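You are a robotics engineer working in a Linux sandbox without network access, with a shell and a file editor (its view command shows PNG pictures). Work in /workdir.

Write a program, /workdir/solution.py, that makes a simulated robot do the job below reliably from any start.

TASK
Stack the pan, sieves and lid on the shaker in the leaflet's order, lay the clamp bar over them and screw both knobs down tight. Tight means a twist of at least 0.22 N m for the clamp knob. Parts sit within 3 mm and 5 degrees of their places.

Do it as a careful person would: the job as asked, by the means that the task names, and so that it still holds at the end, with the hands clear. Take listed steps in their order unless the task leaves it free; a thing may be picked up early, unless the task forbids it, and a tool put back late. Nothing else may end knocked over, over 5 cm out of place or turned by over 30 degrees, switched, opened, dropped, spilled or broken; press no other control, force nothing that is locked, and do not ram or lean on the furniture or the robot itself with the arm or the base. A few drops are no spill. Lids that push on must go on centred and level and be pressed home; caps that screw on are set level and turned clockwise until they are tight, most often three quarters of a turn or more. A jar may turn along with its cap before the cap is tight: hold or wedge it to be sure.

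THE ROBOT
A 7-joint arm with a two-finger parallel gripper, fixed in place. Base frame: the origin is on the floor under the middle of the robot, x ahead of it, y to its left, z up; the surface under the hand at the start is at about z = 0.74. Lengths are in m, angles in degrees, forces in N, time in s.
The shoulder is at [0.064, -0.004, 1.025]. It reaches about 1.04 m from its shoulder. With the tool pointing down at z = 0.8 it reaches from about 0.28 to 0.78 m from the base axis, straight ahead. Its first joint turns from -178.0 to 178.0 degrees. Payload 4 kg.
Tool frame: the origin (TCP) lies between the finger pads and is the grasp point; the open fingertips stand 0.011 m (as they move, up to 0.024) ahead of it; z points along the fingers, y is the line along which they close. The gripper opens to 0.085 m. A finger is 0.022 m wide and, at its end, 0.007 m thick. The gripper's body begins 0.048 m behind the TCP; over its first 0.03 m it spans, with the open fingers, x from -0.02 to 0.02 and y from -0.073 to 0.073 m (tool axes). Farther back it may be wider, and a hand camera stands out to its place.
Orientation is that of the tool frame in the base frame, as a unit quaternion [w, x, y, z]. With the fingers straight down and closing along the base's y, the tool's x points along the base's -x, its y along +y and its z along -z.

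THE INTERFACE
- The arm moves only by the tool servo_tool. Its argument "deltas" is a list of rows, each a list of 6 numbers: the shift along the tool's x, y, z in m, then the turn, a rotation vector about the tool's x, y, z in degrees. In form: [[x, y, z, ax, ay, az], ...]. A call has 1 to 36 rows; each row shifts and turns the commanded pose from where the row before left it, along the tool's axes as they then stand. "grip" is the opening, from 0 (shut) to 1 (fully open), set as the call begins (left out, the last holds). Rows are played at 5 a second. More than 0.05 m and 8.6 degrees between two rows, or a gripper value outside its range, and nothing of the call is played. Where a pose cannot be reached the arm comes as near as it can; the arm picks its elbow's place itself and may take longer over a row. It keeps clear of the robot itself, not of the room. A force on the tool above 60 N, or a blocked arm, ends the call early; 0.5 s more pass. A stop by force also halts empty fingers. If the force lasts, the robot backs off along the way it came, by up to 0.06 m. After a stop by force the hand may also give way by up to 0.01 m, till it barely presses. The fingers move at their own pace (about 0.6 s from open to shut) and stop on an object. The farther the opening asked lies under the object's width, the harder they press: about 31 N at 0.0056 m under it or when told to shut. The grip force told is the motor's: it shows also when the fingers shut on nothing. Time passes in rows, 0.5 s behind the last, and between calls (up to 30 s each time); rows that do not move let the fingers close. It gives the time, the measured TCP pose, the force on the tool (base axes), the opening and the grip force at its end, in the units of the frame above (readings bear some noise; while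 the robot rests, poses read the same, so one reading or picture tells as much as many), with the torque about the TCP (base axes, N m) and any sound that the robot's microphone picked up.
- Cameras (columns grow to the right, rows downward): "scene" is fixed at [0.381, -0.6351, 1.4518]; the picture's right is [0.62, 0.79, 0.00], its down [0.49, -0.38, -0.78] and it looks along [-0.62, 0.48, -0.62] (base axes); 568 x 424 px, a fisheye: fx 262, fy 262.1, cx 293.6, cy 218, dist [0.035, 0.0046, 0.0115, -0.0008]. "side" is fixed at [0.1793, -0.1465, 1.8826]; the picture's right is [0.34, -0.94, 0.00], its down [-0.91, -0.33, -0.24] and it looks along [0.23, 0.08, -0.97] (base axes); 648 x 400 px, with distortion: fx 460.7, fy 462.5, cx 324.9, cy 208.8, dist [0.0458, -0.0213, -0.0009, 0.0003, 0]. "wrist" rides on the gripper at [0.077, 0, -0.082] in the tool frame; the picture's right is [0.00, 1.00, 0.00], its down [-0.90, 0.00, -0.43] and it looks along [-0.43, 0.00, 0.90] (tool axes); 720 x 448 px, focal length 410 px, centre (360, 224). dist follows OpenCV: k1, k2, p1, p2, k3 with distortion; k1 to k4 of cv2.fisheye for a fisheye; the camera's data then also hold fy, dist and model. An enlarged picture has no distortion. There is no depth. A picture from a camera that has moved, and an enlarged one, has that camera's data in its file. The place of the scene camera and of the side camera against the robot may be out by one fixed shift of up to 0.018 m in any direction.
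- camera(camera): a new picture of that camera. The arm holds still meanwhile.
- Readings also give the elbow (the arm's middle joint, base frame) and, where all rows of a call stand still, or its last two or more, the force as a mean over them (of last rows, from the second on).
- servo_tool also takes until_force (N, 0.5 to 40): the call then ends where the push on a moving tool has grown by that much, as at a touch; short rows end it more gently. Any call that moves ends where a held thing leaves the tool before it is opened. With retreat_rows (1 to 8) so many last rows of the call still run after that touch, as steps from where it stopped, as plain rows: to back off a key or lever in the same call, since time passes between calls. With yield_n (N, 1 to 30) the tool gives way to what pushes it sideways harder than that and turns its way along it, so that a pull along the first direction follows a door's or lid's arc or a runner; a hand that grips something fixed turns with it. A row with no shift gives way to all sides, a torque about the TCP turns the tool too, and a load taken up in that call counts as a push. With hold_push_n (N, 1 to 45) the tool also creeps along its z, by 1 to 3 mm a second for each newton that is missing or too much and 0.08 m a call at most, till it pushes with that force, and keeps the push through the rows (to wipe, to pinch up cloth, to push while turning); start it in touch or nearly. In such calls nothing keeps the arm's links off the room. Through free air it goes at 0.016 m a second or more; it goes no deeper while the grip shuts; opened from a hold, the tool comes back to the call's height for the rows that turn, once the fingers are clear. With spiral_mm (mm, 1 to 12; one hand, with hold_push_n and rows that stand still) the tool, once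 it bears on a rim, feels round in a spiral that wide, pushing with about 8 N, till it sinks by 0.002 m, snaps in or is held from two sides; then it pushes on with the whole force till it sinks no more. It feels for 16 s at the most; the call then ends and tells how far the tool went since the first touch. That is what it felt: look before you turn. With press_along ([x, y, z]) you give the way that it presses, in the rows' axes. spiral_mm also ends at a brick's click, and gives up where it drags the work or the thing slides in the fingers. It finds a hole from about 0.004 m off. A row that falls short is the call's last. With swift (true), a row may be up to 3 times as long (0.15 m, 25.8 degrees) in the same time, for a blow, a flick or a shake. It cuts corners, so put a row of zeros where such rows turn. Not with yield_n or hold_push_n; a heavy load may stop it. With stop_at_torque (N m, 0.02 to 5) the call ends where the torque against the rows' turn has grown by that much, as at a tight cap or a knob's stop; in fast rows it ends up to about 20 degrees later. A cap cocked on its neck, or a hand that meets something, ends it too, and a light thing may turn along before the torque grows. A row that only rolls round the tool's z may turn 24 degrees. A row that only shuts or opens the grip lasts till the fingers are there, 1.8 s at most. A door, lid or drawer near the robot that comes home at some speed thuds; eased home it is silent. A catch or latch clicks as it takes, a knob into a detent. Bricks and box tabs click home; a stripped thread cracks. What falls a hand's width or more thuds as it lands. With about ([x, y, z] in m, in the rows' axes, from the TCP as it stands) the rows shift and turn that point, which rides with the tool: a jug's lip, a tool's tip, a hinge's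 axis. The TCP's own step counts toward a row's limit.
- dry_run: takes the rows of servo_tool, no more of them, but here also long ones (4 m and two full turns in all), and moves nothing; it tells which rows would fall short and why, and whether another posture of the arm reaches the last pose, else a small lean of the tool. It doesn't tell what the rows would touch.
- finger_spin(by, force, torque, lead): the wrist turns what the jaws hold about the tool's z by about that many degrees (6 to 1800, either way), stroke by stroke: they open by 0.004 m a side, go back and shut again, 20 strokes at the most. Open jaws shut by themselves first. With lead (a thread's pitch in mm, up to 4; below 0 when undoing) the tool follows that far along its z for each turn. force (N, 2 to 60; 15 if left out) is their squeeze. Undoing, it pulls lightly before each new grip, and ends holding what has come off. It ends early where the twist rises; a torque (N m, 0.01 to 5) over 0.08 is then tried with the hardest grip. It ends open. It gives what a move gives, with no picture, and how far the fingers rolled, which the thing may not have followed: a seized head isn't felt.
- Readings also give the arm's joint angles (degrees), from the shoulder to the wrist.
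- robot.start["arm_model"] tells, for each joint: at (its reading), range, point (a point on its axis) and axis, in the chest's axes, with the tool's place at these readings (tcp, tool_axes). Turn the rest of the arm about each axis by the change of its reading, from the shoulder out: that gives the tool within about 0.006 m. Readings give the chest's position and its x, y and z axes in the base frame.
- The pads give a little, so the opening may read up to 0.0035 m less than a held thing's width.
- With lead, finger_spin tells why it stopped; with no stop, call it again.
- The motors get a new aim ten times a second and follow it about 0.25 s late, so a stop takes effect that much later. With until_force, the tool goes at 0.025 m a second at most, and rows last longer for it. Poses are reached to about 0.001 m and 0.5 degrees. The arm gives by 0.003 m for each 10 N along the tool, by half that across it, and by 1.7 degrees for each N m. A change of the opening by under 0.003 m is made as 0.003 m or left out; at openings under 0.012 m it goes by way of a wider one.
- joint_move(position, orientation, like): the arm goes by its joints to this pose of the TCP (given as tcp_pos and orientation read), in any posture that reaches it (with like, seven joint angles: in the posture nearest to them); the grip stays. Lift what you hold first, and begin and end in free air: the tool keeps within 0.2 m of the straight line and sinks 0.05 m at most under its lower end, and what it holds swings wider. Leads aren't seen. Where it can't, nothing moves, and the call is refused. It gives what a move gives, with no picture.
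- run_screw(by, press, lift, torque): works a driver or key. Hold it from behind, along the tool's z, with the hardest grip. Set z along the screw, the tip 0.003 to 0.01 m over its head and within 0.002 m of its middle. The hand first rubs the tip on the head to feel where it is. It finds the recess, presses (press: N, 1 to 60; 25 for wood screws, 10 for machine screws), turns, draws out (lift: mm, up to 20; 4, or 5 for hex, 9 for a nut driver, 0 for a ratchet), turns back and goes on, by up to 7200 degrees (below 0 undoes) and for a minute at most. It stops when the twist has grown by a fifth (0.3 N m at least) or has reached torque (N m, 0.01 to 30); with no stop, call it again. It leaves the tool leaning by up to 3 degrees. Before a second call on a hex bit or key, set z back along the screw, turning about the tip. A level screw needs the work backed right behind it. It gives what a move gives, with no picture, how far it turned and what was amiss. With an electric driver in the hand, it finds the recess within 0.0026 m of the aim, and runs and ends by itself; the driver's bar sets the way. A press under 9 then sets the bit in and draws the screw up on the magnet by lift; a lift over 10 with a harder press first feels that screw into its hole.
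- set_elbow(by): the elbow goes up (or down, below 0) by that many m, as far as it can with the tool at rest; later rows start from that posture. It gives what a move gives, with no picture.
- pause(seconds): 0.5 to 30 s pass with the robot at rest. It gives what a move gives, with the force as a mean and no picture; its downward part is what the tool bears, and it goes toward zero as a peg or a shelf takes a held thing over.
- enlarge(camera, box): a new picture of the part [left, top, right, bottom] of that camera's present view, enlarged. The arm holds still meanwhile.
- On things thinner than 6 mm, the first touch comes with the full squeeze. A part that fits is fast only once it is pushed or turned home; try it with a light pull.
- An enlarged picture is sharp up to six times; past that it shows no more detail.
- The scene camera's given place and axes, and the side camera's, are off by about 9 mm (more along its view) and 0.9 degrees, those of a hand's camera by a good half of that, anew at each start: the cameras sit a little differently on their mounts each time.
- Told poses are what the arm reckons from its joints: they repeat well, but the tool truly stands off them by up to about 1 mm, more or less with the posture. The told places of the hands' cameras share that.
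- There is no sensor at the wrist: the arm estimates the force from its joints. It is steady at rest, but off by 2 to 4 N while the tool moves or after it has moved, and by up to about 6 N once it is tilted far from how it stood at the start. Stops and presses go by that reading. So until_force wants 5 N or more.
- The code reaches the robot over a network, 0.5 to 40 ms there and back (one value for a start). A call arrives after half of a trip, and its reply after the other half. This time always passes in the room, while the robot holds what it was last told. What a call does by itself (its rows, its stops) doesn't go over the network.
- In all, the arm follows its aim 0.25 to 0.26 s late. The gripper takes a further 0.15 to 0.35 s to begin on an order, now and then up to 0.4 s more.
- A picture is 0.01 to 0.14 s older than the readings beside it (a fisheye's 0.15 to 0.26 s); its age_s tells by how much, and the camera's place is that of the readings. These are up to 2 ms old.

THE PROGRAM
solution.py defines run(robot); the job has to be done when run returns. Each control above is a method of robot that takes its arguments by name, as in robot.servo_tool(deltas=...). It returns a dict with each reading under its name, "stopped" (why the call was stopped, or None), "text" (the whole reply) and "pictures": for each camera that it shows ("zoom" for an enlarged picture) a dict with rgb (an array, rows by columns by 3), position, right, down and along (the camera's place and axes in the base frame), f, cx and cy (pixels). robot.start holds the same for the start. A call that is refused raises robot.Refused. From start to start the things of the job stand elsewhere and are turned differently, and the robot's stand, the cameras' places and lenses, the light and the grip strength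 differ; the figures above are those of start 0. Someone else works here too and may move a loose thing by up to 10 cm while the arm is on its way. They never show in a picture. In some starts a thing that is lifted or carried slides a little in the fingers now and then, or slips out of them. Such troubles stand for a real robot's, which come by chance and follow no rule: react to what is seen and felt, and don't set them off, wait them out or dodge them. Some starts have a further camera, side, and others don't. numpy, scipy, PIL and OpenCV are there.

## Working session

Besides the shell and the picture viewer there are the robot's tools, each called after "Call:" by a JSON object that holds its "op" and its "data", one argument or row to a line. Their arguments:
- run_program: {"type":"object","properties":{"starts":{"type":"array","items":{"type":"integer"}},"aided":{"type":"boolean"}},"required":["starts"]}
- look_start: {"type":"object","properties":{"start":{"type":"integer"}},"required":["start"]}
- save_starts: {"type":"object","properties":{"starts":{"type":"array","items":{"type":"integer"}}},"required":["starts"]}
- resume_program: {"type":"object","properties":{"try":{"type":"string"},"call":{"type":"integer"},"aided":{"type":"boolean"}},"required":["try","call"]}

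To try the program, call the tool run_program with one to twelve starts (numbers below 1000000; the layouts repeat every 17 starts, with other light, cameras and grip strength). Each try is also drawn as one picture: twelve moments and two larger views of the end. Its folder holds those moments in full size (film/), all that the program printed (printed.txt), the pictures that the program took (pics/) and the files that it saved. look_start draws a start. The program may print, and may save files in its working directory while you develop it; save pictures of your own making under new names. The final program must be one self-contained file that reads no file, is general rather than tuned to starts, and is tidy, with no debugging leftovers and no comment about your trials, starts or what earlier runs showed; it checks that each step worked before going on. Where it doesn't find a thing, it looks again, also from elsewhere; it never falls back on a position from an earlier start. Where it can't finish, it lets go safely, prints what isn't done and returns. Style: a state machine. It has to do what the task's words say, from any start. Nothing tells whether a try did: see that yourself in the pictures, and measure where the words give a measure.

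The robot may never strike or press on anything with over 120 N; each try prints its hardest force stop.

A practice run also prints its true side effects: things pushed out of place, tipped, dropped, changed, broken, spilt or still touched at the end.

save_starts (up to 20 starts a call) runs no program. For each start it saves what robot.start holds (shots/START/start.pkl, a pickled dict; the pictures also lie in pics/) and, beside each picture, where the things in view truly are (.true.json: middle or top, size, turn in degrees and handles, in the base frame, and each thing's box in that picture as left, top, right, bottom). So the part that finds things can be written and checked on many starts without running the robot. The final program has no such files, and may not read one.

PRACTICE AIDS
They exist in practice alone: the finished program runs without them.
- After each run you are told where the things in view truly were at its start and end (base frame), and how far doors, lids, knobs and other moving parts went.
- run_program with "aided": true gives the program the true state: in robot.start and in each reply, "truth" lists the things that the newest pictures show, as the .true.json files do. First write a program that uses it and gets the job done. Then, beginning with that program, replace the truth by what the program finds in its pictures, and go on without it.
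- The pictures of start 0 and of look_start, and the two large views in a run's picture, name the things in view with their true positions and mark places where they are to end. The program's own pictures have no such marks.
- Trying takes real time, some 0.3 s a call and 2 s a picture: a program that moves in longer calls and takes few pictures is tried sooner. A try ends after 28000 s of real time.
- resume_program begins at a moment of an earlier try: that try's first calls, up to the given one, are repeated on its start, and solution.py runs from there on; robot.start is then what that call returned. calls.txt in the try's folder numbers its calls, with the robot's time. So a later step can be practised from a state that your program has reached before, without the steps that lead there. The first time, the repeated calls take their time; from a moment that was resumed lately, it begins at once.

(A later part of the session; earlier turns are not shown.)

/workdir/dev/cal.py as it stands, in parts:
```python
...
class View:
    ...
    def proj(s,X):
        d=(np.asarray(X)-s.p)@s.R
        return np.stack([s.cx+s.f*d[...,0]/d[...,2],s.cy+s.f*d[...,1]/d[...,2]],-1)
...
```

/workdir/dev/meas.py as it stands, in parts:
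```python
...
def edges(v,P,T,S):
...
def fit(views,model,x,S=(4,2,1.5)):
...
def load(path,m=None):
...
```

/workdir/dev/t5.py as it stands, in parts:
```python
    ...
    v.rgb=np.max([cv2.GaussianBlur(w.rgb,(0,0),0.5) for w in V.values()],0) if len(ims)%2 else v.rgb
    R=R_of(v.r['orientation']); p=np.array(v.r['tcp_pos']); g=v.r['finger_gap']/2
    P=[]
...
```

View /workdir/v/a.png

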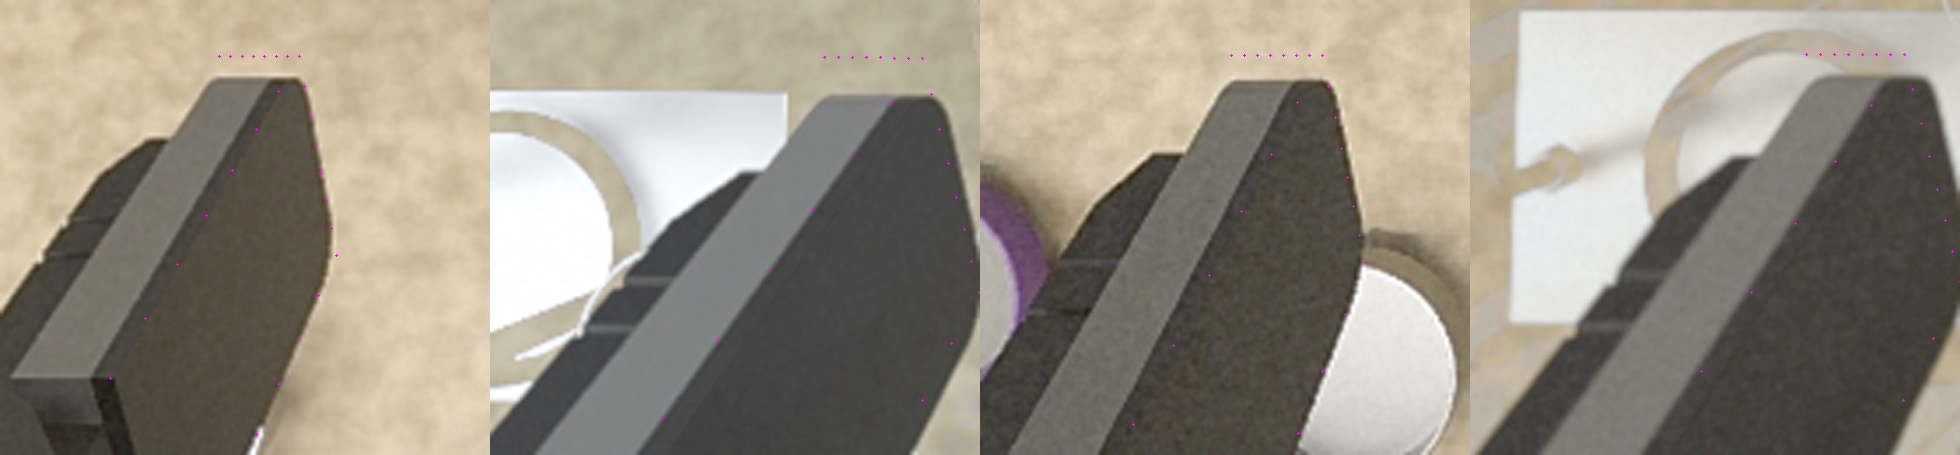

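```bash
cd /workdir/dev; cat > t6.py <<'E'
from meas import *
import meas,io,contextlib
M=pickle.load(open('M.pkl','rb'))
MR=np.array([[0,-0.9026,-0.4305],[1,0,0],[0,-0.4305,0.9026]]); Mp=np.array([0.0769,0,-0.0814])
out=[]
for d in M:
    m,z=M[d]; V=load(d,m); v=V['v2']
    v.rgb=np.mean(np.sort([w.rgb for w in V.values()],0)[-5:],0)
    g=v.r['finger_gap']/2; P=[];T=[]
    for s in(-1,1):
        for t in np.linspace(0,1,8):
            P+=[[-0.006+0.012*t,s*g,0.011],[0.0103,s*(g+0.002+0.003*t),0.0088],[-0.011,s*g,0.003-0.016*t]]; T+=[[1,0,0],[0,1,0],[0,0,1]]
    P=np.array(P);T=np.array(T,float)
    v.p=Mp+MR@m[:3]; v.R=MR@Rot.from_rotvec(m[3:]).as_matrix()
    with contextlib.redirect_stdout(io.StringIO()):
        x=fit([v],lambda x,v:(P-x,T,np.ones(len(P),bool)),[0,0,0],S=(9,4,2))
    e,n,ok=edges(v,P-x,T,2); r=((v.proj(P-x)-e)*n).sum(1).reshape(2,8,3).mean(1)
    print(d.split('/')[2],x*1000,round((z-0.74)*1000,2),r.ravel().round(2),g); out.append(np.r_[x*1000,(z-0.74)*1000])
out=np.array(out); print(out.mean(0),out.std(0),(out[:,2]-out[:,3]).std())
E
python3 t6.py
```

```text
010_start17 [-3.079  -0.6254  6.5009] 0.14 [ 0.12  0.12 -0.21 -0.16  0.08  0.26] 0.0426
010_start18 [ 0.3558 -1.0376  0.3185] 0.03 [ 0.16  0.11 -0.29 -0.18  0.33  0.48] 0.04255
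010_start20 [ 0.4222 -0.6914 -0.3963] -0.85 [ 0.07  0.04  0.34 -0.11  0.16  0.21] 0.04265
010_start21 [ 0.1495 -0.9444 -0.3702] -0.89 [    0.07     0.53    -0.05    -0.09    -0.09 -5198.75] 0.04265
010_start22 [ 0.6201 -0.556   0.3111] -0.6 [ 0.08  0.6  -0.11 -0.22  0.02  0.29] 0.04265
010_start23 [ 0.1493 -0.4347  1.1247] 1.31 [ 0.14  0.03 -0.22 -0.2   0.36  0.3 ] 0.04265
010_start24 [ 0.2786 -0.2785 -0.41  ] -0.77 [ 0.15  0.07 -0.25 -0.13  0.22  0.18] 0.04265
010_start25 [ 0.5459 -0.2125  1.9599] 1.58 [ 0.12  0.21 -0.17 -0.22  0.13  0.46] 0.04255
010_start26 [ 0.2086 -0.4785  0.0396] -0.38 [ 0.19  0.14 -0.31 -0.19  0.22  0.44] 0.04265
010_start27 [ 0.0302 -0.5477  1.5196] 1.25 [ 0.18  0.34 -0.42 -0.2   0.1   0.42] 0.04255
010_start29 [ 0.1087 -0.5493 -0.716 ] -1.29 [    0.13    -0.06     0.17    -0.06     0.3  -8702.17] 0.04265
010_start30 [-0.0417 -0.1114  1.8565] 1.6 [ 0.24 -0.01 -0.26 -0.13  0.36  0.16] 0.0426
[-0.021  -0.5389  0.9782  0.0956] [0.9417 0.2607 1.8889 1.0216] 1.6691849976565847
```

```bash
cd /workdir; mkdir -p src; cat > src/a_base.py <<'E'
"""Builds the sieve stack on the shaker, lays the clamp bar over it and screws both knobs tight.

Everything is found with the wrist camera, whose mount is calibrated first on the bench's grain
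and on the fingertips. Lengths are in m and angles in degrees. A pose is [x, y, z, heading, lean,
cant]; with all three angles at zero, the z axis of a part points up and that of the tool down.
"""
from dataclasses import dataclass

import cv2
import numpy as np
from scipy.optimize import least_squares, linear_sum_assignment
from scipy.spatial.transform import Rotation

# Sizes of the parts. Heights count from a part's foot.
RIM_OUT, RIM_TOP, RIM_IN = 0.0400, 0.0391, 0.0374
SIEVE_HIGH, SIEVE_FOOT = 0.025, 0.006
LID_DISC, LID_HIGH, LID_GRIP = 0.008, 0.028, 0.009
BAR_HALF, BAR_HIGH, BAR_HOLE, BAR_EYE = np.array([0.095, 0.016]), 0.012, 0.0055, 0.0105
KNOB_HIGH, KNOB_HUB, KNOB_LOBE, KNOB_FLAT = 0.021, 0.007, 0.0168, 0.0148
# Sizes of the shaker and the leaflet. Heights count from the bench.
PLATE, SEAT_TOP, SEAT_IN, SEAT_OUT = 0.056, 0.0605, 0.0375, 0.0436
ROD_SPAN, ROD_RADIUS, ROD_TOP, COLLAR_RADIUS, COLLAR_TOP = 0.075, 0.004, 0.237, 0.009, 0.211
LEAFLET_WIDE, LEAFLET_LONG, LEAFLET_SLOPE, LEAFLET_DEEP = 0.42, 0.303, 60.0, 0.195
BENCH_ABOUT = 0.74

# Colours as log(red / green), log(blue / green), against the bench's own colour.
SIEVES = {
    'purple': (0.25, 1.25), 'blue': (-0.75, 1.15), 'green': (-0.95, -0.10), 'yellow': (0.05, -0.95),
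    'orange': (0.65, -0.35), 'red': (1.10, 0.45), 'white': (-0.15, 0.30)}
GREY, TEAL, BRASS = (-0.17, 0.35), (-0.65, 0.42), (0.10, -0.65)
TOOL_DOWN = np.diag([1.0, -1.0, -1.0])
UP = np.array([0.0, 0.0, 1.0])


# ---------------------------------------------------------------- geometry

def wrap(angle, period=360.0):
    return (angle + period / 2) % period - period / 2


def turn(heading, lean=0.0, cant=0.0):
    h, l, c = np.radians([heading, -lean, cant])
    ch, sh, cl, sl, cc, sc = np.cos(h), np.sin(h), np.cos(l), np.sin(l), np.cos(c), np.sin(c)
    return np.array([[ch * cl, ch * sl * sc - sh * cc, ch * sl * cc + sh * sc],
                     [sh * cl, sh * sl * sc + ch * cc, sh * sl * cc - ch * sc],
                     [-sl, cl * sc, cl * cc]])


def frame(pose):
    """The 4 x 4 matrix of a pose."""
    matrix = np.eye(4)
    matrix[:3, :3], matrix[:3, 3] = turn(*pose[3:]), pose[:3]
    return matrix


def pose_of(matrix):
    heading, pitch, cant = Rotation.from_matrix(matrix[:3, :3]).as_euler('ZYX', degrees=True)
    return np.r_[matrix[:3, 3], heading, -pitch, cant]


def carried(matrix, points):
    return np.asarray(points) @ matrix[:3, :3].T + matrix[:3, 3]


def local(matrix, points):
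    return (np.asarray(points) - matrix[:3, 3]) @ matrix[:3, :3]


def raised(pose, by):
    return np.asarray(pose, float) + [0, 0, by, 0, 0, 0]


def tilt_of(pose):
    return np.degrees(np.arccos(np.clip(turn(*pose[3:])[2, 2], -1, 1)))


def circle(radius, height=0.0, centre=(0.0, 0.0), count=60):
    """Points of a level circle, their tangents and their outward directions."""
    angle = np.arange(count) * 2 * np.pi / count
    out = np.stack([np.cos(angle), np.sin(angle), np.zeros(count)], 1)
    return radius * out + [*centre, height], np.cross(UP, out), out


def segment(start, end, count=12):
    """Points of a straight edge, clear of its ends, and their tangents."""
    start, end = np.asarray(start, float), np.asarray(end, float)
    points = start + np.linspace(0.08, 0.92, count)[:, None] * (end - start)
    return points, np.tile((end - start) / np.linalg.norm(end - start), (count, 1))


def corners(xs, ys, zs):
    return np.array([[x, y, z] for x in xs for y in ys for z in zs])


# ---------------------------------------------------------------- the hand

def tip_depth(gap):
    """How far the fingertips stand below the TCP: they swing on links as the hand opens."""
    swing = np.arcsin(gap / 0.114 - 0.103)
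    return 0.024 + 0.057 * (np.cos(swing) - 0.995)


def finger_solids(gap):
    """Corners of convex pieces that enclose the fingers, in the axes of the tool's pose."""
    tip, inner = -tip_depth(gap), gap / 2
    solids = []
    for side in (-1, 1):
        pad = corners((-0.011, 0.011), (side * inner, side * (inner + 0.007)), (tip, tip + 0.038))
        back = corners((-0.009, 0.009), (side * inner, side * (inner + 0.014)), (tip + 0.008, tip + 0.04))
        link = np.r_[corners((-0.019, 0.019), (side * inner, side * (inner + 0.027)), (tip + 0.041,)),
                     corners((-0.019, 0.019), (side * 0.01, side * (0.066 + 0.12 * gap)), (0.058 - 0.3 * gap, 0.09))]
        solids += [pad, back, link]
    return solids
E
cat > src/b_view.py <<'E'


# ---------------------------------------------------------------- pictures

class View:
    """A wrist picture with the camera's pose; mount is its correction in the camera's own axes."""

    def __init__(self, picture, tool, gap, mount):
        self.rgb, self.tool, self.gap = picture['rgb'], tool, gap
        self.focal, self.centre = picture['f'], np.array([picture['cx'], picture['cy']])
        axes = np.array([picture['right'], picture['down'], picture['along']]).T
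        self.told = np.array(picture['position']), Rotation.from_matrix(axes).as_matrix()
        self.tone = cv2.GaussianBlur(np.sqrt(self.rgb.astype(np.float32)), (0, 0), 0.8)
        soft = np.log(cv2.GaussianBlur(self.rgb.astype(np.float32), (0, 0), 1.0) + 6)
        self.hue, self.light = soft[..., ::2] - soft[..., 1:2], soft.mean(2)
        self.remount(mount)

    def remount(self, mount):
        self.eye = self.told[0] + self.told[1] @ mount[:3]
        self.axes = self.told[1] @ Rotation.from_rotvec(mount[3:6]).as_matrix()

    def pixels(self, points):
        seen = (np.asarray(points) - self.eye) @ self.axes
        return self.centre + self.focal * seen[..., :2] / np.maximum(seen[..., 2:], 1e-3)

    def on_level(self, pixels, height):
        """Where the rays through these pixels meet a level plane."""
        flat = (np.asarray(pixels, float) - self.centre) / self.focal
        rays = flat @ self.axes[:, :2].T + self.axes[:, 2]
        return self.eye + rays * ((height - self.eye[2]) / rays[..., 2:])

    def read(self, image, points):
        """An image's values where these points are seen, and zero outside the picture."""
        pixels = self.pixels(points).astype(np.float32)
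        if pixels.ndim == 2:
            return cv2.remap(image, pixels[None], None, cv2.INTER_LINEAR)[0]
        return cv2.remap(image, pixels, None, cv2.INTER_LINEAR)

    def clear_of(self, solids=()):
        """A mask of the pixels that neither the fingers nor these convex solids cover."""
        mask = np.ones(self.rgb.shape[:2], np.float32)
        fingers = [carried(self.tool, solid) for solid in finger_solids(self.gap)]
        for solid in [*fingers, *solids]:
            hull = cv2.convexHull(np.clip(self.pixels(solid), -2e4, 2e4).astype(np.int32))
            cv2.fillConvexPoly(mask, hull, 0)
        return cv2.erode(mask, np.ones((7, 7)), borderValue=0)

    def balance(self, bench_hue):
        """Expresses hue and lightness against the bench's."""
        self.hue = self.hue - bench_hue
        self.bench = (np.linalg.norm(self.hue * [2, 1], axis=2) < 0.17).astype(np.float32)
        lit = self.light[(self.bench > 0) & (self.clear_of() > 0)]
        self.light = self.light - (np.percentile(lit, 60) if lit.size > 5000 else np.percentile(self.light, 70))

    def like(self, hue, spread):
        """From 0 to 1 for each pixel: how near its colour is to this hue."""
        return np.exp(-((self.hue - np.float32(hue)) ** 2).sum(2) / (2 * spread ** 2))


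def bench_hue(views):
    """The commonest warm colour in these pictures."""
    hues = np.concatenate([view.hue[::4, ::4][view.light[::4, ::4] > 4] for view in views])
    warm = hues[hues[:, 0] - hues[:, 1] > np.percentile(hues[:, 0] - hues[:, 1], 60)]
    return np.median(warm, 0).astype(np.float32)


def edge_steps(view, points, tangents, reach):
    """The change of tone across model edges, at offsets of up to reach pixels along their normals."""
    pixels = view.pixels(points)
    along = view.pixels(points + 1e-4 * tangents) - pixels
    along /= np.linalg.norm(along, axis=1, keepdims=True) + 1e-12
    normal = along[:, ::-1] * [1, -1]
    offsets = np.arange(-reach - 1, reach + 1.01, 0.5)
    comb = pixels[:, None] + offsets[:, None] * normal[:, None]
    profile = np.mean([cv2.remap(view.tone, (comb + shift * along[:, None]).astype(np.float32), None,
                                 cv2.INTER_CUBIC, borderMode=cv2.BORDER_REPLICATE) for shift in range(-3, 4)], 0)
    return pixels, normal, offsets[1:-1], profile[:, 2:] - profile[:, :-2]


def find_edges(view, points, tangents, reach, rising=False):
    """The strongest edge near each model point: its pixel, its normal and whether there is one."""
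    pixels, normal, offsets, steps = edge_steps(view, points, tangents, reach)
    strength = steps.mean(2).clip(0) * 1.7 if rising else np.linalg.norm(steps, axis=2)
    peak = (strength[:, 1:-1] >= strength[:, :-2]) & (strength[:, 1:-1] >= strength[:, 2:])
    best = (peak * strength[:, 1:-1] * np.exp(-0.5 * (offsets[1:-1] / reach) ** 2)).argmax(1) + 1
    rows = np.arange(len(best))
    before, top, after = (strength[rows, best + step] for step in (-1, 0, 1))
    offset = offsets[best] + 0.25 * (before - after) / np.minimum(before - 2 * top + after, -1e-6)
    return pixels + offset[:, None] * normal, normal, peak[rows, best - 1] & (top > 0.15)


def fit_outline(views, masks, outline, pose, spread, reaches, rising=False):
    """Fits a pose to the pictures' edges, held to its first value by spread (0: fixed).

    outline(eye) gives the points and tangents of the edges that show from a place in the thing's
    own axes. Returns the pose and the share of those points that lie on an edge.
    """
    first, spread = np.array(pose, float), np.array(spread, float)
    free, pose, share = spread > 0, first.copy(), 0.0
    for reach in reaches:
        matrix, matches, total = frame(pose), [], 0
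        for view, mask in zip(views, masks):
            points, tangents = outline(local(matrix, view.eye))
            shown = view.read(mask, carried(matrix, points)) > 0.9
            if shown.sum() < 4:
                continue
            points, tangents, total = points[shown], tangents[shown], total + shown.sum()
            edge, normal, found = find_edges(view, carried(matrix, points), tangents @ matrix[:3, :3].T, reach, rising)
            matches.append((view, points[found], edge[found], normal[found]))
        if sum(len(match[1]) for match in matches) < 12:
            return first, 0.0

        def misses(steps):
            pose[free] = first[free] + steps * spread[free]
            moved = frame(pose)
            return np.concatenate([((view.pixels(carried(moved, points)) - edge) * normal).sum(1)
                                   for view, points, edge, normal in matches])

        scale = 0.25 + 0.2 * reach

        def cost(steps):
            miss = misses(steps)
            return np.r_[np.sign(miss) * scale * np.sqrt(np.log1p((miss / scale) ** 2)), 0.7 * steps]

        steps = least_squares(cost, (pose - first)[free] / spread[free], diff_step=None, method='lm', max_nfev=200).x
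        share = (np.abs(misses(steps)) < 1.0).sum() / total
    return pose, share


# ---------------------------------------------------------------- calibration

def level_grid(low, high, height, step):
    x, y = np.meshgrid(np.arange(low[0], high[0], step), np.arange(low[1], high[1], step), indexing='ij')
    return np.stack([x, y, np.full_like(x, height)], -1)


def grain_matches(views, bench, search):
    """Pairs of pixels in two views that show the same patch of the bench's grain."""
    step, half = 0.0012, 16
    grid = level_grid((0.1, -0.8), (1.0, 0.6), bench, step)
    grains, usable, matches = [], [], []
    for view in views:
        light = view.read(np.log(view.rgb.mean(2, dtype=np.float32) + 6), grid)
        grains.append(cv2.GaussianBlur(light, (0, 0), 1.0) - cv2.GaussianBlur(light, (0, 0), 5.0))
        bare = view.read(view.bench * (view.light > -0.7), grid)
        usable.append(cv2.blur(bare, (45, 45))[48:-48:28, 48:-48:28] > 0.985)
    for i, j in zip(*np.triu_indices(len(views), 1)):
        pairs = []
        for a, b in np.argwhere(usable[i] & usable[j]) * 28 + 48:
            wide = half + search
            score = cv2.matchTemplate(grains[j][a - wide:a + wide + 1, b - wide:b + wide + 1],
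                                      grains[i][a - half:a + half + 1, b - half:b + half + 1], cv2.TM_CCOEFF_NORMED)
            k, m = np.unravel_index(score.argmax(), score.shape)
            if score[k, m] > 0.7 and 0 < min(k, m) and max(k, m) < 2 * search:
                shift = [at - search + 0.5 * (line[0] - line[2]) / min(line[0] - 2 * line[1] + line[2], -1e-6)
                         for at, line in ((k, score[k - 1:k + 2, m]), (m, score[k, m - 1:m + 2]))]
                pairs.append([views[i].pixels(grid[a, b]), views[j].pixels(grid[a, b] + step * np.r_[shift, 0])])
        if len(pairs) > 3:
            matches.append((views[i], views[j], np.array(pairs)))
    return matches


def fingertip_edges(gap):
    """The edges of the two pads that stand against the background, running with it on their left."""
    tip, edges = -tip_depth(gap), []
    for side in (-1, 1):
        y = side * gap / 2
        ends = [((0.006, y, tip), (-0.006, y, tip)), ((-0.011, y, tip + 0.008), (-0.011, y, tip + 0.024)),
                ((0.0101, y + side * 0.0055, tip + 0.0022), (0.0101, y + side * 0.0015, tip + 0.0022))]
        edges += [segment(*pair[::side], 8) for pair in ends]
    return [np.concatenate(column) for column in zip(*edges)]


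def calibrate(views, mount, bench, fingers):
    """The camera's mount and the bench's height that make the views agree; None if they cannot."""
    def misses(mount, bench):
        for view in views:
            view.remount(mount)
        return np.concatenate([(one.on_level(pairs[:, 0], bench) - other.on_level(pairs[:, 1], bench))[:, :2]
                               for one, other, pairs in matches]).ravel() * 1000

    def solve(function, first):
        return least_squares(function, first, loss='soft_l1', f_scale=0.5, x_scale=1e-3).x

    for search in (30, 4):
        matches = grain_matches(views, bench, search)
        if sum(len(match[2]) for match in matches) < 60:
            return None
        *mount, bench = solve(lambda x: np.r_[misses(x[:6], x[6]), 30 * x[:6]], np.r_[mount, bench])
        mount = np.array(mount)
        misses(mount, bench)
    if fingers:
        view = views[-1]
        own_tone, view.tone = view.tone, np.sort([other.tone for other in views], 0)[len(views) // 2:].mean(0)
        hand, share = fit_outline([view], [np.ones_like(view.light)], lambda eye: fingertip_edges(view.gap),
                                  pose_of(view.tool), [0.002, 0.002, 0.003, 0, 0, 0], (8, 4, 2), rising=True)
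        view.tone = own_tone
        if share > 0.6:
            mount[:3] += (view.tool[:3, 3] - hand[:3]) @ view.told[1]
            bench = solve(lambda x: misses(mount, x[0]), [bench])[0]
    return (mount, bench) if np.median(np.abs(misses(mount, bench))) < 1.5 else None
E
cat > dev/ld.py <<'E'
import sys,glob,pickle,types,numpy as np,cv2,time
np.set_printoptions(suppress=True,precision=4,linewidth=200)
src=''.join(open(f).read() for f in sorted(glob.glob('/workdir/src/*.py')))
S=types.ModuleType('S'); sys.modules['S']=S; exec(compile(src,'/workdir/dev/_all.py','exec'),S.__dict__); open('/workdir/dev/_all.py','w').write(src)
MR=np.array([[0,-0.9026,-0.4305],[1,0,0],[0,-0.4305,0.9026]]); Mp=np.array([0.0769,0,-0.0814])
def mkview(p,gap,mount=np.zeros(6)):
    ax=S.Rotation.from_matrix(np.array([p['right'],p['down'],p['along']]).T).as_matrix()
    R=ax@S.Rotation.from_matrix(MR).as_matrix().T; T=np.eye(4); T[:3,:3]=R@S.TOOL_DOWN; T[:3,3]=np.array(p['position'])-R@Mp
    return S.View(p,T,gap,mount)
def survey(path):
    log=pickle.load(open(path,'rb'))
    V={l[0]:mkview(l[1],l[2]['finger_gap']) for l in log}
    h=S.bench_hue(list(V.values()))
    for v in V.values(): v.balance(h)
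    T={}
    for l in log:
        for t in l[3] or []: T[(t['name'],tuple(t['centre']))]=t
    return V,h,list(T.values())
SURV=['/workdir/runs/006_start2/log.pkl']+sorted(glob.glob('/workdir/runs/010_*/log.pkl'))
def mont(ims,out='/workdir/v/a.png',cols=2,size=(720,448)):
    L=[]
    for n,im in ims:
        im=cv2.resize(np.ascontiguousarray(im),size); cv2.putText(im,str(n),(5,20),0,0.6,(255,255,0),2); L.append(im)
    while len(L)%cols: L.append(np.zeros_like(L[0]))
    cv2.imwrite(out,np.vstack([np.hstack(L[i:i+cols]) for i in range(0,len(L),cols)])[...,::-1])
E
cd dev; cat > t7.py <<'E'
from ld import *
M={}
for d in SURV:
    V,h,T=survey(d); t=time.time(); vs=list(V.values())
    m,z=S.calibrate(vs,np.zeros(6),0.74,True)
    print(d.split('/')[3],h,m[:3]*1000,np.degrees(m[3:]),round(z,4),round(time.time()-t,1)); M[d]=(m,z)
pickle.dump(M,open('M.pkl','wb'))
E
python3 t7.py
```

```text
006_start2 [ 0.1618 -0.344 ] [5.6667 2.2704 5.9125] [ 0.1342 -0.344   0.0341] 0.7403 2.5Traceback (most recent call last):
  File "/workdir/dev/t7.py", line 5, in <module>
    m,z=S.calibrate(vs,np.zeros(6),0.74,True)
    ^^^
TypeError: cannot unpack non-iterable NoneType object
```

```bash
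cd /workdir/dev; cat > t8.py <<'E'
from ld import *
ims=[]
for d in SURV:
    V,h,T=survey(d); vs=list(V.values())
    print(d.split('/')[3],h,[round(float(v.bench.mean()),2) for v in vs],sum(len(m[2]) for m in S.grain_matches(vs,0.74,30)))
    if len(ims)<6: v=V['v5']; ims.append((d[-20:],v.rgb*(1-0.6*v.bench[...,None]).astype('f4'))); 
mont([(n,i.astype('u1')) for n,i in ims],cols=3,size=(540,336))
E
python3 t8.py
```

```text
006_start2 [ 0.1618 -0.344 ] [0.53, 0.47, 0.46, 0.51, 0.69, 0.51, 0.49, 0.46, 0.54] 1005
010_start17 [ 0.155  -0.3146] [0.65, 0.46, 0.45, 0.57, 0.7, 0.51, 0.52, 0.59, 0.55] 1585
010_start18 [ 0.1012 -0.2795] [0.63, 0.35, 0.57, 0.7, 0.68, 0.36, 0.37, 0.57, 0.49] 1436
010_start20 [ 0.1466 -0.322 ] [0.62, 0.33, 0.57, 0.66, 0.76, 0.35, 0.35, 0.5, 0.44] 1254
010_start21 [ 0.1553 -0.3596] [0.64, 0.38, 0.57, 0.63, 0.78, 0.38, 0.36, 0.57, 0.47] 1138
010_start22 [ 0.1844 -0.334 ] [0.53, 0.29, 0.64, 0.67, 0.72, 0.3, 0.32, 0.44, 0.37] 1026
010_start23 [ 0.2076 -0.3355] [0.54, 0.32, 0.55, 0.63, 0.76, 0.35, 0.36, 0.48, 0.41] 1127
010_start24 [ 0.1464 -0.3005] [0.61, 0.41, 0.52, 0.55, 0.73, 0.41, 0.43, 0.51, 0.43] 1003
010_start25 [ 0.1982 -0.3651] [0.61, 0.34, 0.63, 0.67, 0.66, 0.33, 0.34, 0.55, 0.46] 1433
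010_start26 [ 0.1511 -0.2975] [0.48, 0.38, 0.36, 0.57, 0.78, 0.44, 0.44, 0.56, 0.49] 1113
010_start27 [ 0.1605 -0.311 ] [0.6, 0.35, 0.63, 0.67, 0.72, 0.34, 0.34, 0.51, 0.44] 1132
010_start29 [ 0.1684 -0.3059] [0.7, 0.47, 0.43, 0.52, 0.69, 0.52, 0.52, 0.53, 0.47] 1239
010_start30 [ 0.1713 -0.3561] [0.6, 0.51, 0.53, 0.65, 0.64, 0.46, 0.52, 0.64, 0.59] 1929
```

View /workdir/v/a.png

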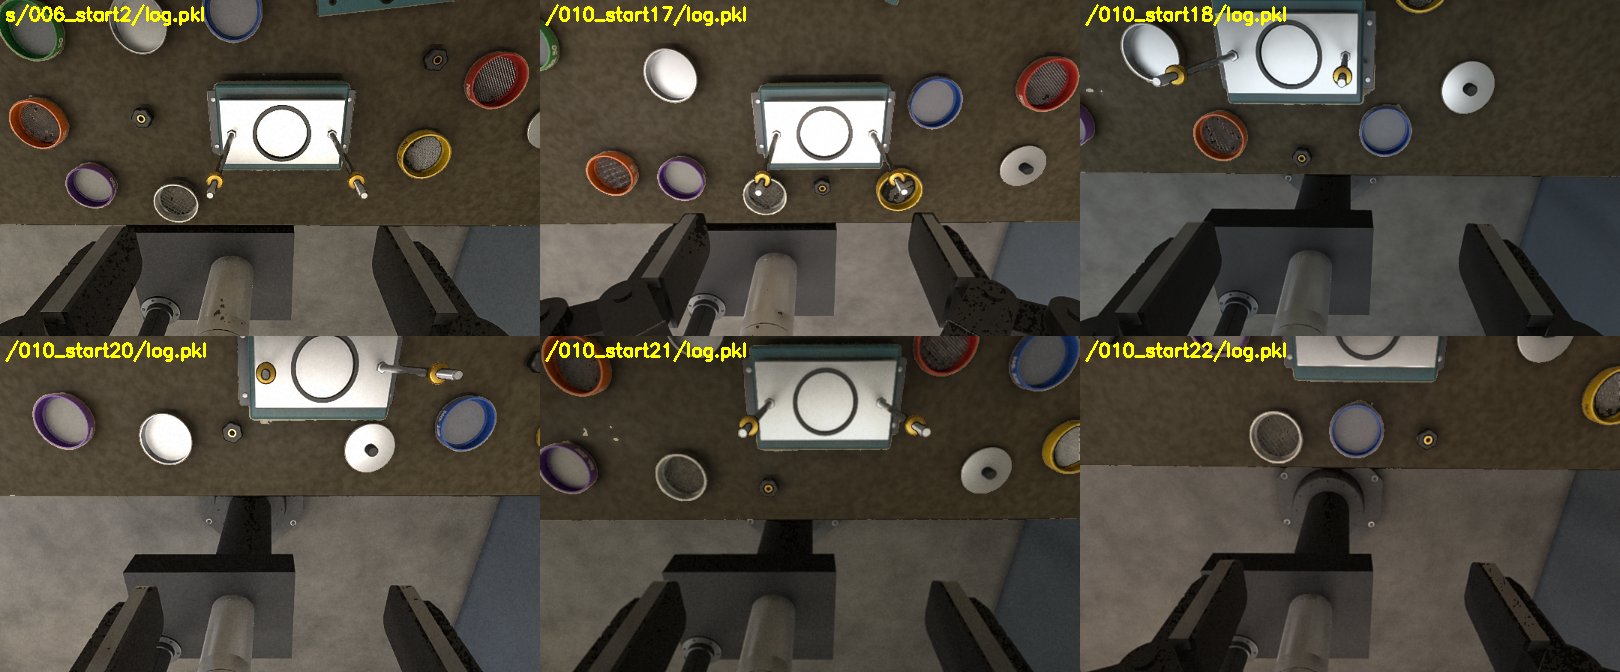

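```bash
cd /workdir && ls -la . src dev runs shots | head -120 && cat src/a_base.py
```

```text
.:
total 40
drwxr-xr-x  9 agent agent 4096 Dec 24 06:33 .
drwxr-xr-x 22 root  root  4096 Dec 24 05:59 ..
drwxr-xr-x  2 agent agent 4096 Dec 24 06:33 dev
drwxr-xr-x  2 agent agent 4096 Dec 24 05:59 pics
drwxr-xr-x 22 agent agent 4096 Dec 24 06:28 runs
drwxr-xr-x 19 agent agent 4096 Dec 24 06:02 shots
-rw-r--r--  1 agent agent 2949 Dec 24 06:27 solution.py
drwxr-xr-x  2 agent agent 4096 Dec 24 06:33 src
drwxr-xr-x  3 agent agent 4096 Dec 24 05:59 start0
drwxr-xr-x  2 agent agent 4096 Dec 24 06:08 v

dev:
total 84
drwxr-xr-x 2 agent agent  4096 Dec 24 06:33 .
drwxr-xr-x 9 agent agent  4096 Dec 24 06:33 ..
-rw-r--r-- 1 agent agent  1681 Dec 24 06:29 M.pkl
-rw-r--r-- 1 agent agent 15299 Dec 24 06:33 _all.py
-rw-r--r-- 1 agent agent  3666 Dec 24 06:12 cal.py
-rw-r--r-- 1 agent agent  2442 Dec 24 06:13 head.py
-rw-r--r-- 1 agent agent  1476 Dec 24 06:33 ld.py
-rw-r--r-- 1 agent agent   176 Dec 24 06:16 m2.npy
-rw-r--r-- 1 agent agent  2120 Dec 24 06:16 meas.py
-rw-r--r-- 1 agent agent   548 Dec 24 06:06 mont.py
-rw-r--r-- 1 agent agent  2179 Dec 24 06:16 t1.py
-rw-r--r-- 1 agent agent   434 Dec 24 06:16 t2.py
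-rw-r--r-- 1 agent agent  1462 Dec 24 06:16 t3.py
-rw-r--r-- 1 agent agent   342 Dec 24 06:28 t4.py
-rw-r--r-- 1 agent agent   756 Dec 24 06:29 t5.py
-rw-r--r-- 1 agent agent  1031 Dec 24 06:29 t6.py
-rw-r--r-- 1 agent agent   277 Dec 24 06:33 t7.py
-rw-r--r-- 1 agent agent   369 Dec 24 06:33 t8.py

runs:
total 88
drwxr-xr-x 22 agent agent 4096 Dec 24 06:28 .
drwxr-xr-x  9 agent agent 4096 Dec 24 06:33 ..
drwxr-xr-x  4 agent agent 4096 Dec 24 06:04 002_start0
drwxr-xr-x  3 agent agent 4096 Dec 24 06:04 003_start3
drwxr-xr-x  4 agent agent 4096 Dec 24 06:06 004_start5
drwxr-xr-x  4 agent agent 4096 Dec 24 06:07 005_start5
drwxr-xr-x  4 agent agent 4096 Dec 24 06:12 006_start2
drwxr-xr-x  4 agent agent 4096 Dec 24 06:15 007_start2
drwxr-xr-x  4 agent agent 4096 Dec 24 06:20 008_start2
drwxr-xr-x  4 agent agent 4096 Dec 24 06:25 009_start2
drwxr-xr-x  4 agent agent 4096 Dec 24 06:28 010_start17
drwxr-xr-x  4 agent agent 4096 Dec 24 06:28 010_start18
drwxr-xr-x  4 agent agent 4096 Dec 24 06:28 010_start20
drwxr-xr-x  4 agent agent 4096 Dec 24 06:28 010_start21
drwxr-xr-x  4 agent agent 4096 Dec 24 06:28 010_start22
drwxr-xr-x  4 agent agent 4096 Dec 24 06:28 010_start23
drwxr-xr-x  4 agent agent 4096 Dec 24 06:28 010_start24
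drwxr-xr-x  4 agent agent 4096 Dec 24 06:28 010_start25
drwxr-xr-x  4 agent agent 4096 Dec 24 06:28 010_start26
drwxr-xr-x  4 agent agent 4096 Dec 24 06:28 010_start27
drwxr-xr-x  4 agent agent 4096 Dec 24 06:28 010_start29
drwxr-xr-x  4 agent agent 4096 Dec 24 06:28 010_start30

shots:
total 76
drwxr-xr-x 19 agent agent 4096 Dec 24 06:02 .
drwxr-xr-x  9 agent agent 4096 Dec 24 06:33 ..
drwxr-xr-x  3 agent agent 4096 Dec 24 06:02 0
drwxr-xr-x  3 agent agent 4096 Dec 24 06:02 1
drwxr-xr-x  3 agent agent 4096 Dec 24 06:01 10
drwxr-xr-x  3 agent agent 4096 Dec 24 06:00 11
drwxr-xr-x  3 agent agent 4096 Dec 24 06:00 12
drwxr-xr-x  3 agent agent 4096 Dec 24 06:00 13
drwxr-xr-x  3 agent agent 4096 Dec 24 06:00 14
drwxr-xr-x  3 agent agent 4096 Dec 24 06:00 15
drwxr-xr-x  3 agent agent 4096 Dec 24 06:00 16
drwxr-xr-x  3 agent agent 4096 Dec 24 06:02 2
drwxr-xr-x  3 agent agent 4096 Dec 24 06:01 3
drwxr-xr-x  3 agent agent 4096 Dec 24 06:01 4
drwxr-xr-x  3 agent agent 4096 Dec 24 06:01 5
drwxr-xr-x  3 agent agent 4096 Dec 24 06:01 6
drwxr-xr-x  3 agent agent 4096 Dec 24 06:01 7
drwxr-xr-x  3 agent agent 4096 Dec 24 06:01 8
drwxr-xr-x  3 agent agent 4096 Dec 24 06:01 9

src:
total 28
drwxr-xr-x 2 agent agent  4096 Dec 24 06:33 .
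drwxr-xr-x 9 agent agent  4096 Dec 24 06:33 ..
-rw-r--r-- 1 agent agent  4645 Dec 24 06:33 a_base.py
-rw-r--r-- 1 agent agent 10654 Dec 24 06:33 b_view.py
"""Builds the sieve stack on the shaker, lays the clamp bar over it and screws both knobs tight.

Everything is found with the wrist camera, whose mount is calibrated first on the bench's grain
and on the fingertips. Lengths are in m and angles in degrees. A pose is [x, y, z, heading, lean,
cant]; with all three angles at zero, the z axis of a part points up and that of the tool down.
"""
from dataclasses import dataclass

import cv2
import numpy as np
from scipy.optimize import least_squares, linear_sum_assignment
from scipy.spatial.transform import Rotation

# Sizes of the parts. Heights count from a part's foot.
RIM_OUT, RIM_TOP, RIM_IN = 0.0400, 0.0391, 0.0374
SIEVE_HIGH, SIEVE_FOOT = 0.025, 0.006
LID_DISC, LID_HIGH, LID_GRIP = 0.008, 0.028, 0.009
BAR_HALF, BAR_HIGH, BAR_HOLE, BAR_EYE = np.array([0.095, 0.016]), 0.012, 0.0055, 0.0105
KNOB_HIGH, KNOB_HUB, KNOB_LOBE, KNOB_FLAT = 0.021, 0.007, 0.0168, 0.0148
# Sizes of the shaker and the leaflet. Heights count from the bench.
PLATE, SEAT_TOP, SEAT_IN, SEAT_OUT = 0.056, 0.0605, 0.0375, 0.0436
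ROD_SPAN, ROD_RADIUS, ROD_TOP, COLLAR_RADIUS, COLLAR_TOP = 0.075, 0.004, 0.237, 0.009, 0.211
LEAFLET_WIDE, LEAFLET_LONG, LEAFLET_SLOPE, LEAFLET_DEEP = 0.42, 0.303, 60.0, 0.195
BENCH_ABOUT = 0.74

# Colours as log(red / green), log(blue / green), against the bench's own colour.
SIEVES = {
    'purple': (0.25, 1.25), 'blue': (-0.75, 1.15), 'green': (-0.95, -0.10), 'yellow': (0.05, -0.95),
    'orange': (0.65, -0.35), 'red': (1.10, 0.45), 'white': (-0.15, 0.30)}
GREY, TEAL, BRASS = (-0.17, 0.35), (-0.65, 0.42), (0.10, -0.65)
TOOL_DOWN = np.diag([1.0, -1.0, -1.0])
UP = np.array([0.0, 0.0, 1.0])


# ---------------------------------------------------------------- geometry

def wrap(angle, period=360.0):
    return (angle + period / 2) % period - period / 2


def turn(heading, lean=0.0, cant=0.0):
    h, l, c = np.radians([heading, -lean, cant])
    ch, sh, cl, sl, cc, sc = np.cos(h), np.sin(h), np.cos(l), np.sin(l), np.cos(c), np.sin(c)
    return np.array([[ch * cl, ch * sl * sc - sh * cc, ch * sl * cc + sh * sc],
                     [sh * cl, sh * sl * sc + ch * cc, sh * sl * cc - ch * sc],
                     [-sl, cl * sc, cl * cc]])


def frame(pose):
    """The 4 x 4 matrix of a pose."""
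    matrix = np.eye(4)
    matrix[:3, :3], matrix[:3, 3] = turn(*pose[3:]), pose[:3]
    return matrix


def pose_of(matrix):
    heading, pitch, cant = Rotation.from_matrix(matrix[:3, :3]).as_euler('ZYX', degrees=True)
    return np.r_[matrix[:3, 3], heading, -pitch, cant]


def carried(matrix, points):
    return np.asarray(points) @ matrix[:3, :3].T + matrix[:3, 3]


def local(matrix, points):
    return (np.asarray(points) - matrix[:3, 3]) @ matrix[:3, :3]


def raised(pose, by):
    return np.asarray(pose, float) + [0, 0, by, 0, 0, 0]


def tilt_of(pose):
    return np.degrees(np.arccos(np.clip(turn(*pose[3:])[2, 2], -1, 1)))


def circle(radius, height=0.0, centre=(0.0, 0.0), count=60):
    """Points of a level circle, their tangents and their outward directions."""
    angle = np.arange(count) * 2 * np.pi / count
    out = np.stack([np.cos(angle), np.sin(angle), np.zeros(count)], 1)
    return radius * out + [*centre, height], np.cross(UP, out), out


def segment(start, end, count=12):
    """Points of a straight edge, clear of its ends, and their tangents."""
    start, end = np.asarray(start, float), np.asarray(end, float)
    points = start + np.linspace(0.08, 0.92, count)[:, None] * (end - start)
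    return points, np.tile((end - start) / np.linalg.norm(end - start), (count, 1))


def corners(xs, ys, zs):
    return np.array([[x, y, z] for x in xs for y in ys for z in zs])


# ---------------------------------------------------------------- the hand

def tip_depth(gap):
    """How far the fingertips stand below the TCP: they swing on links as the hand opens."""
    swing = np.arcsin(gap / 0.114 - 0.103)
    return 0.024 + 0.057 * (np.cos(swing) - 0.995)


def finger_solids(gap):
    """Corners of convex pieces that enclose the fingers, in the axes of the tool's pose."""
    tip, inner = -tip_depth(gap), gap / 2
    solids = []
    for side in (-1, 1):
        pad = corners((-0.011, 0.011), (side * inner, side * (inner + 0.007)), (tip, tip + 0.038))
        back = corners((-0.009, 0.009), (side * inner, side * (inner + 0.014)), (tip + 0.008, tip + 0.04))
        link = np.r_[corners((-0.019, 0.019), (side * inner, side * (inner + 0.027)), (tip + 0.041,)),
                     corners((-0.019, 0.019), (side * 0.01, side * (0.066 + 0.12 * gap)), (0.058 - 0.3 * gap, 0.09))]
        solids += [pad, back, link]
    return solids
```

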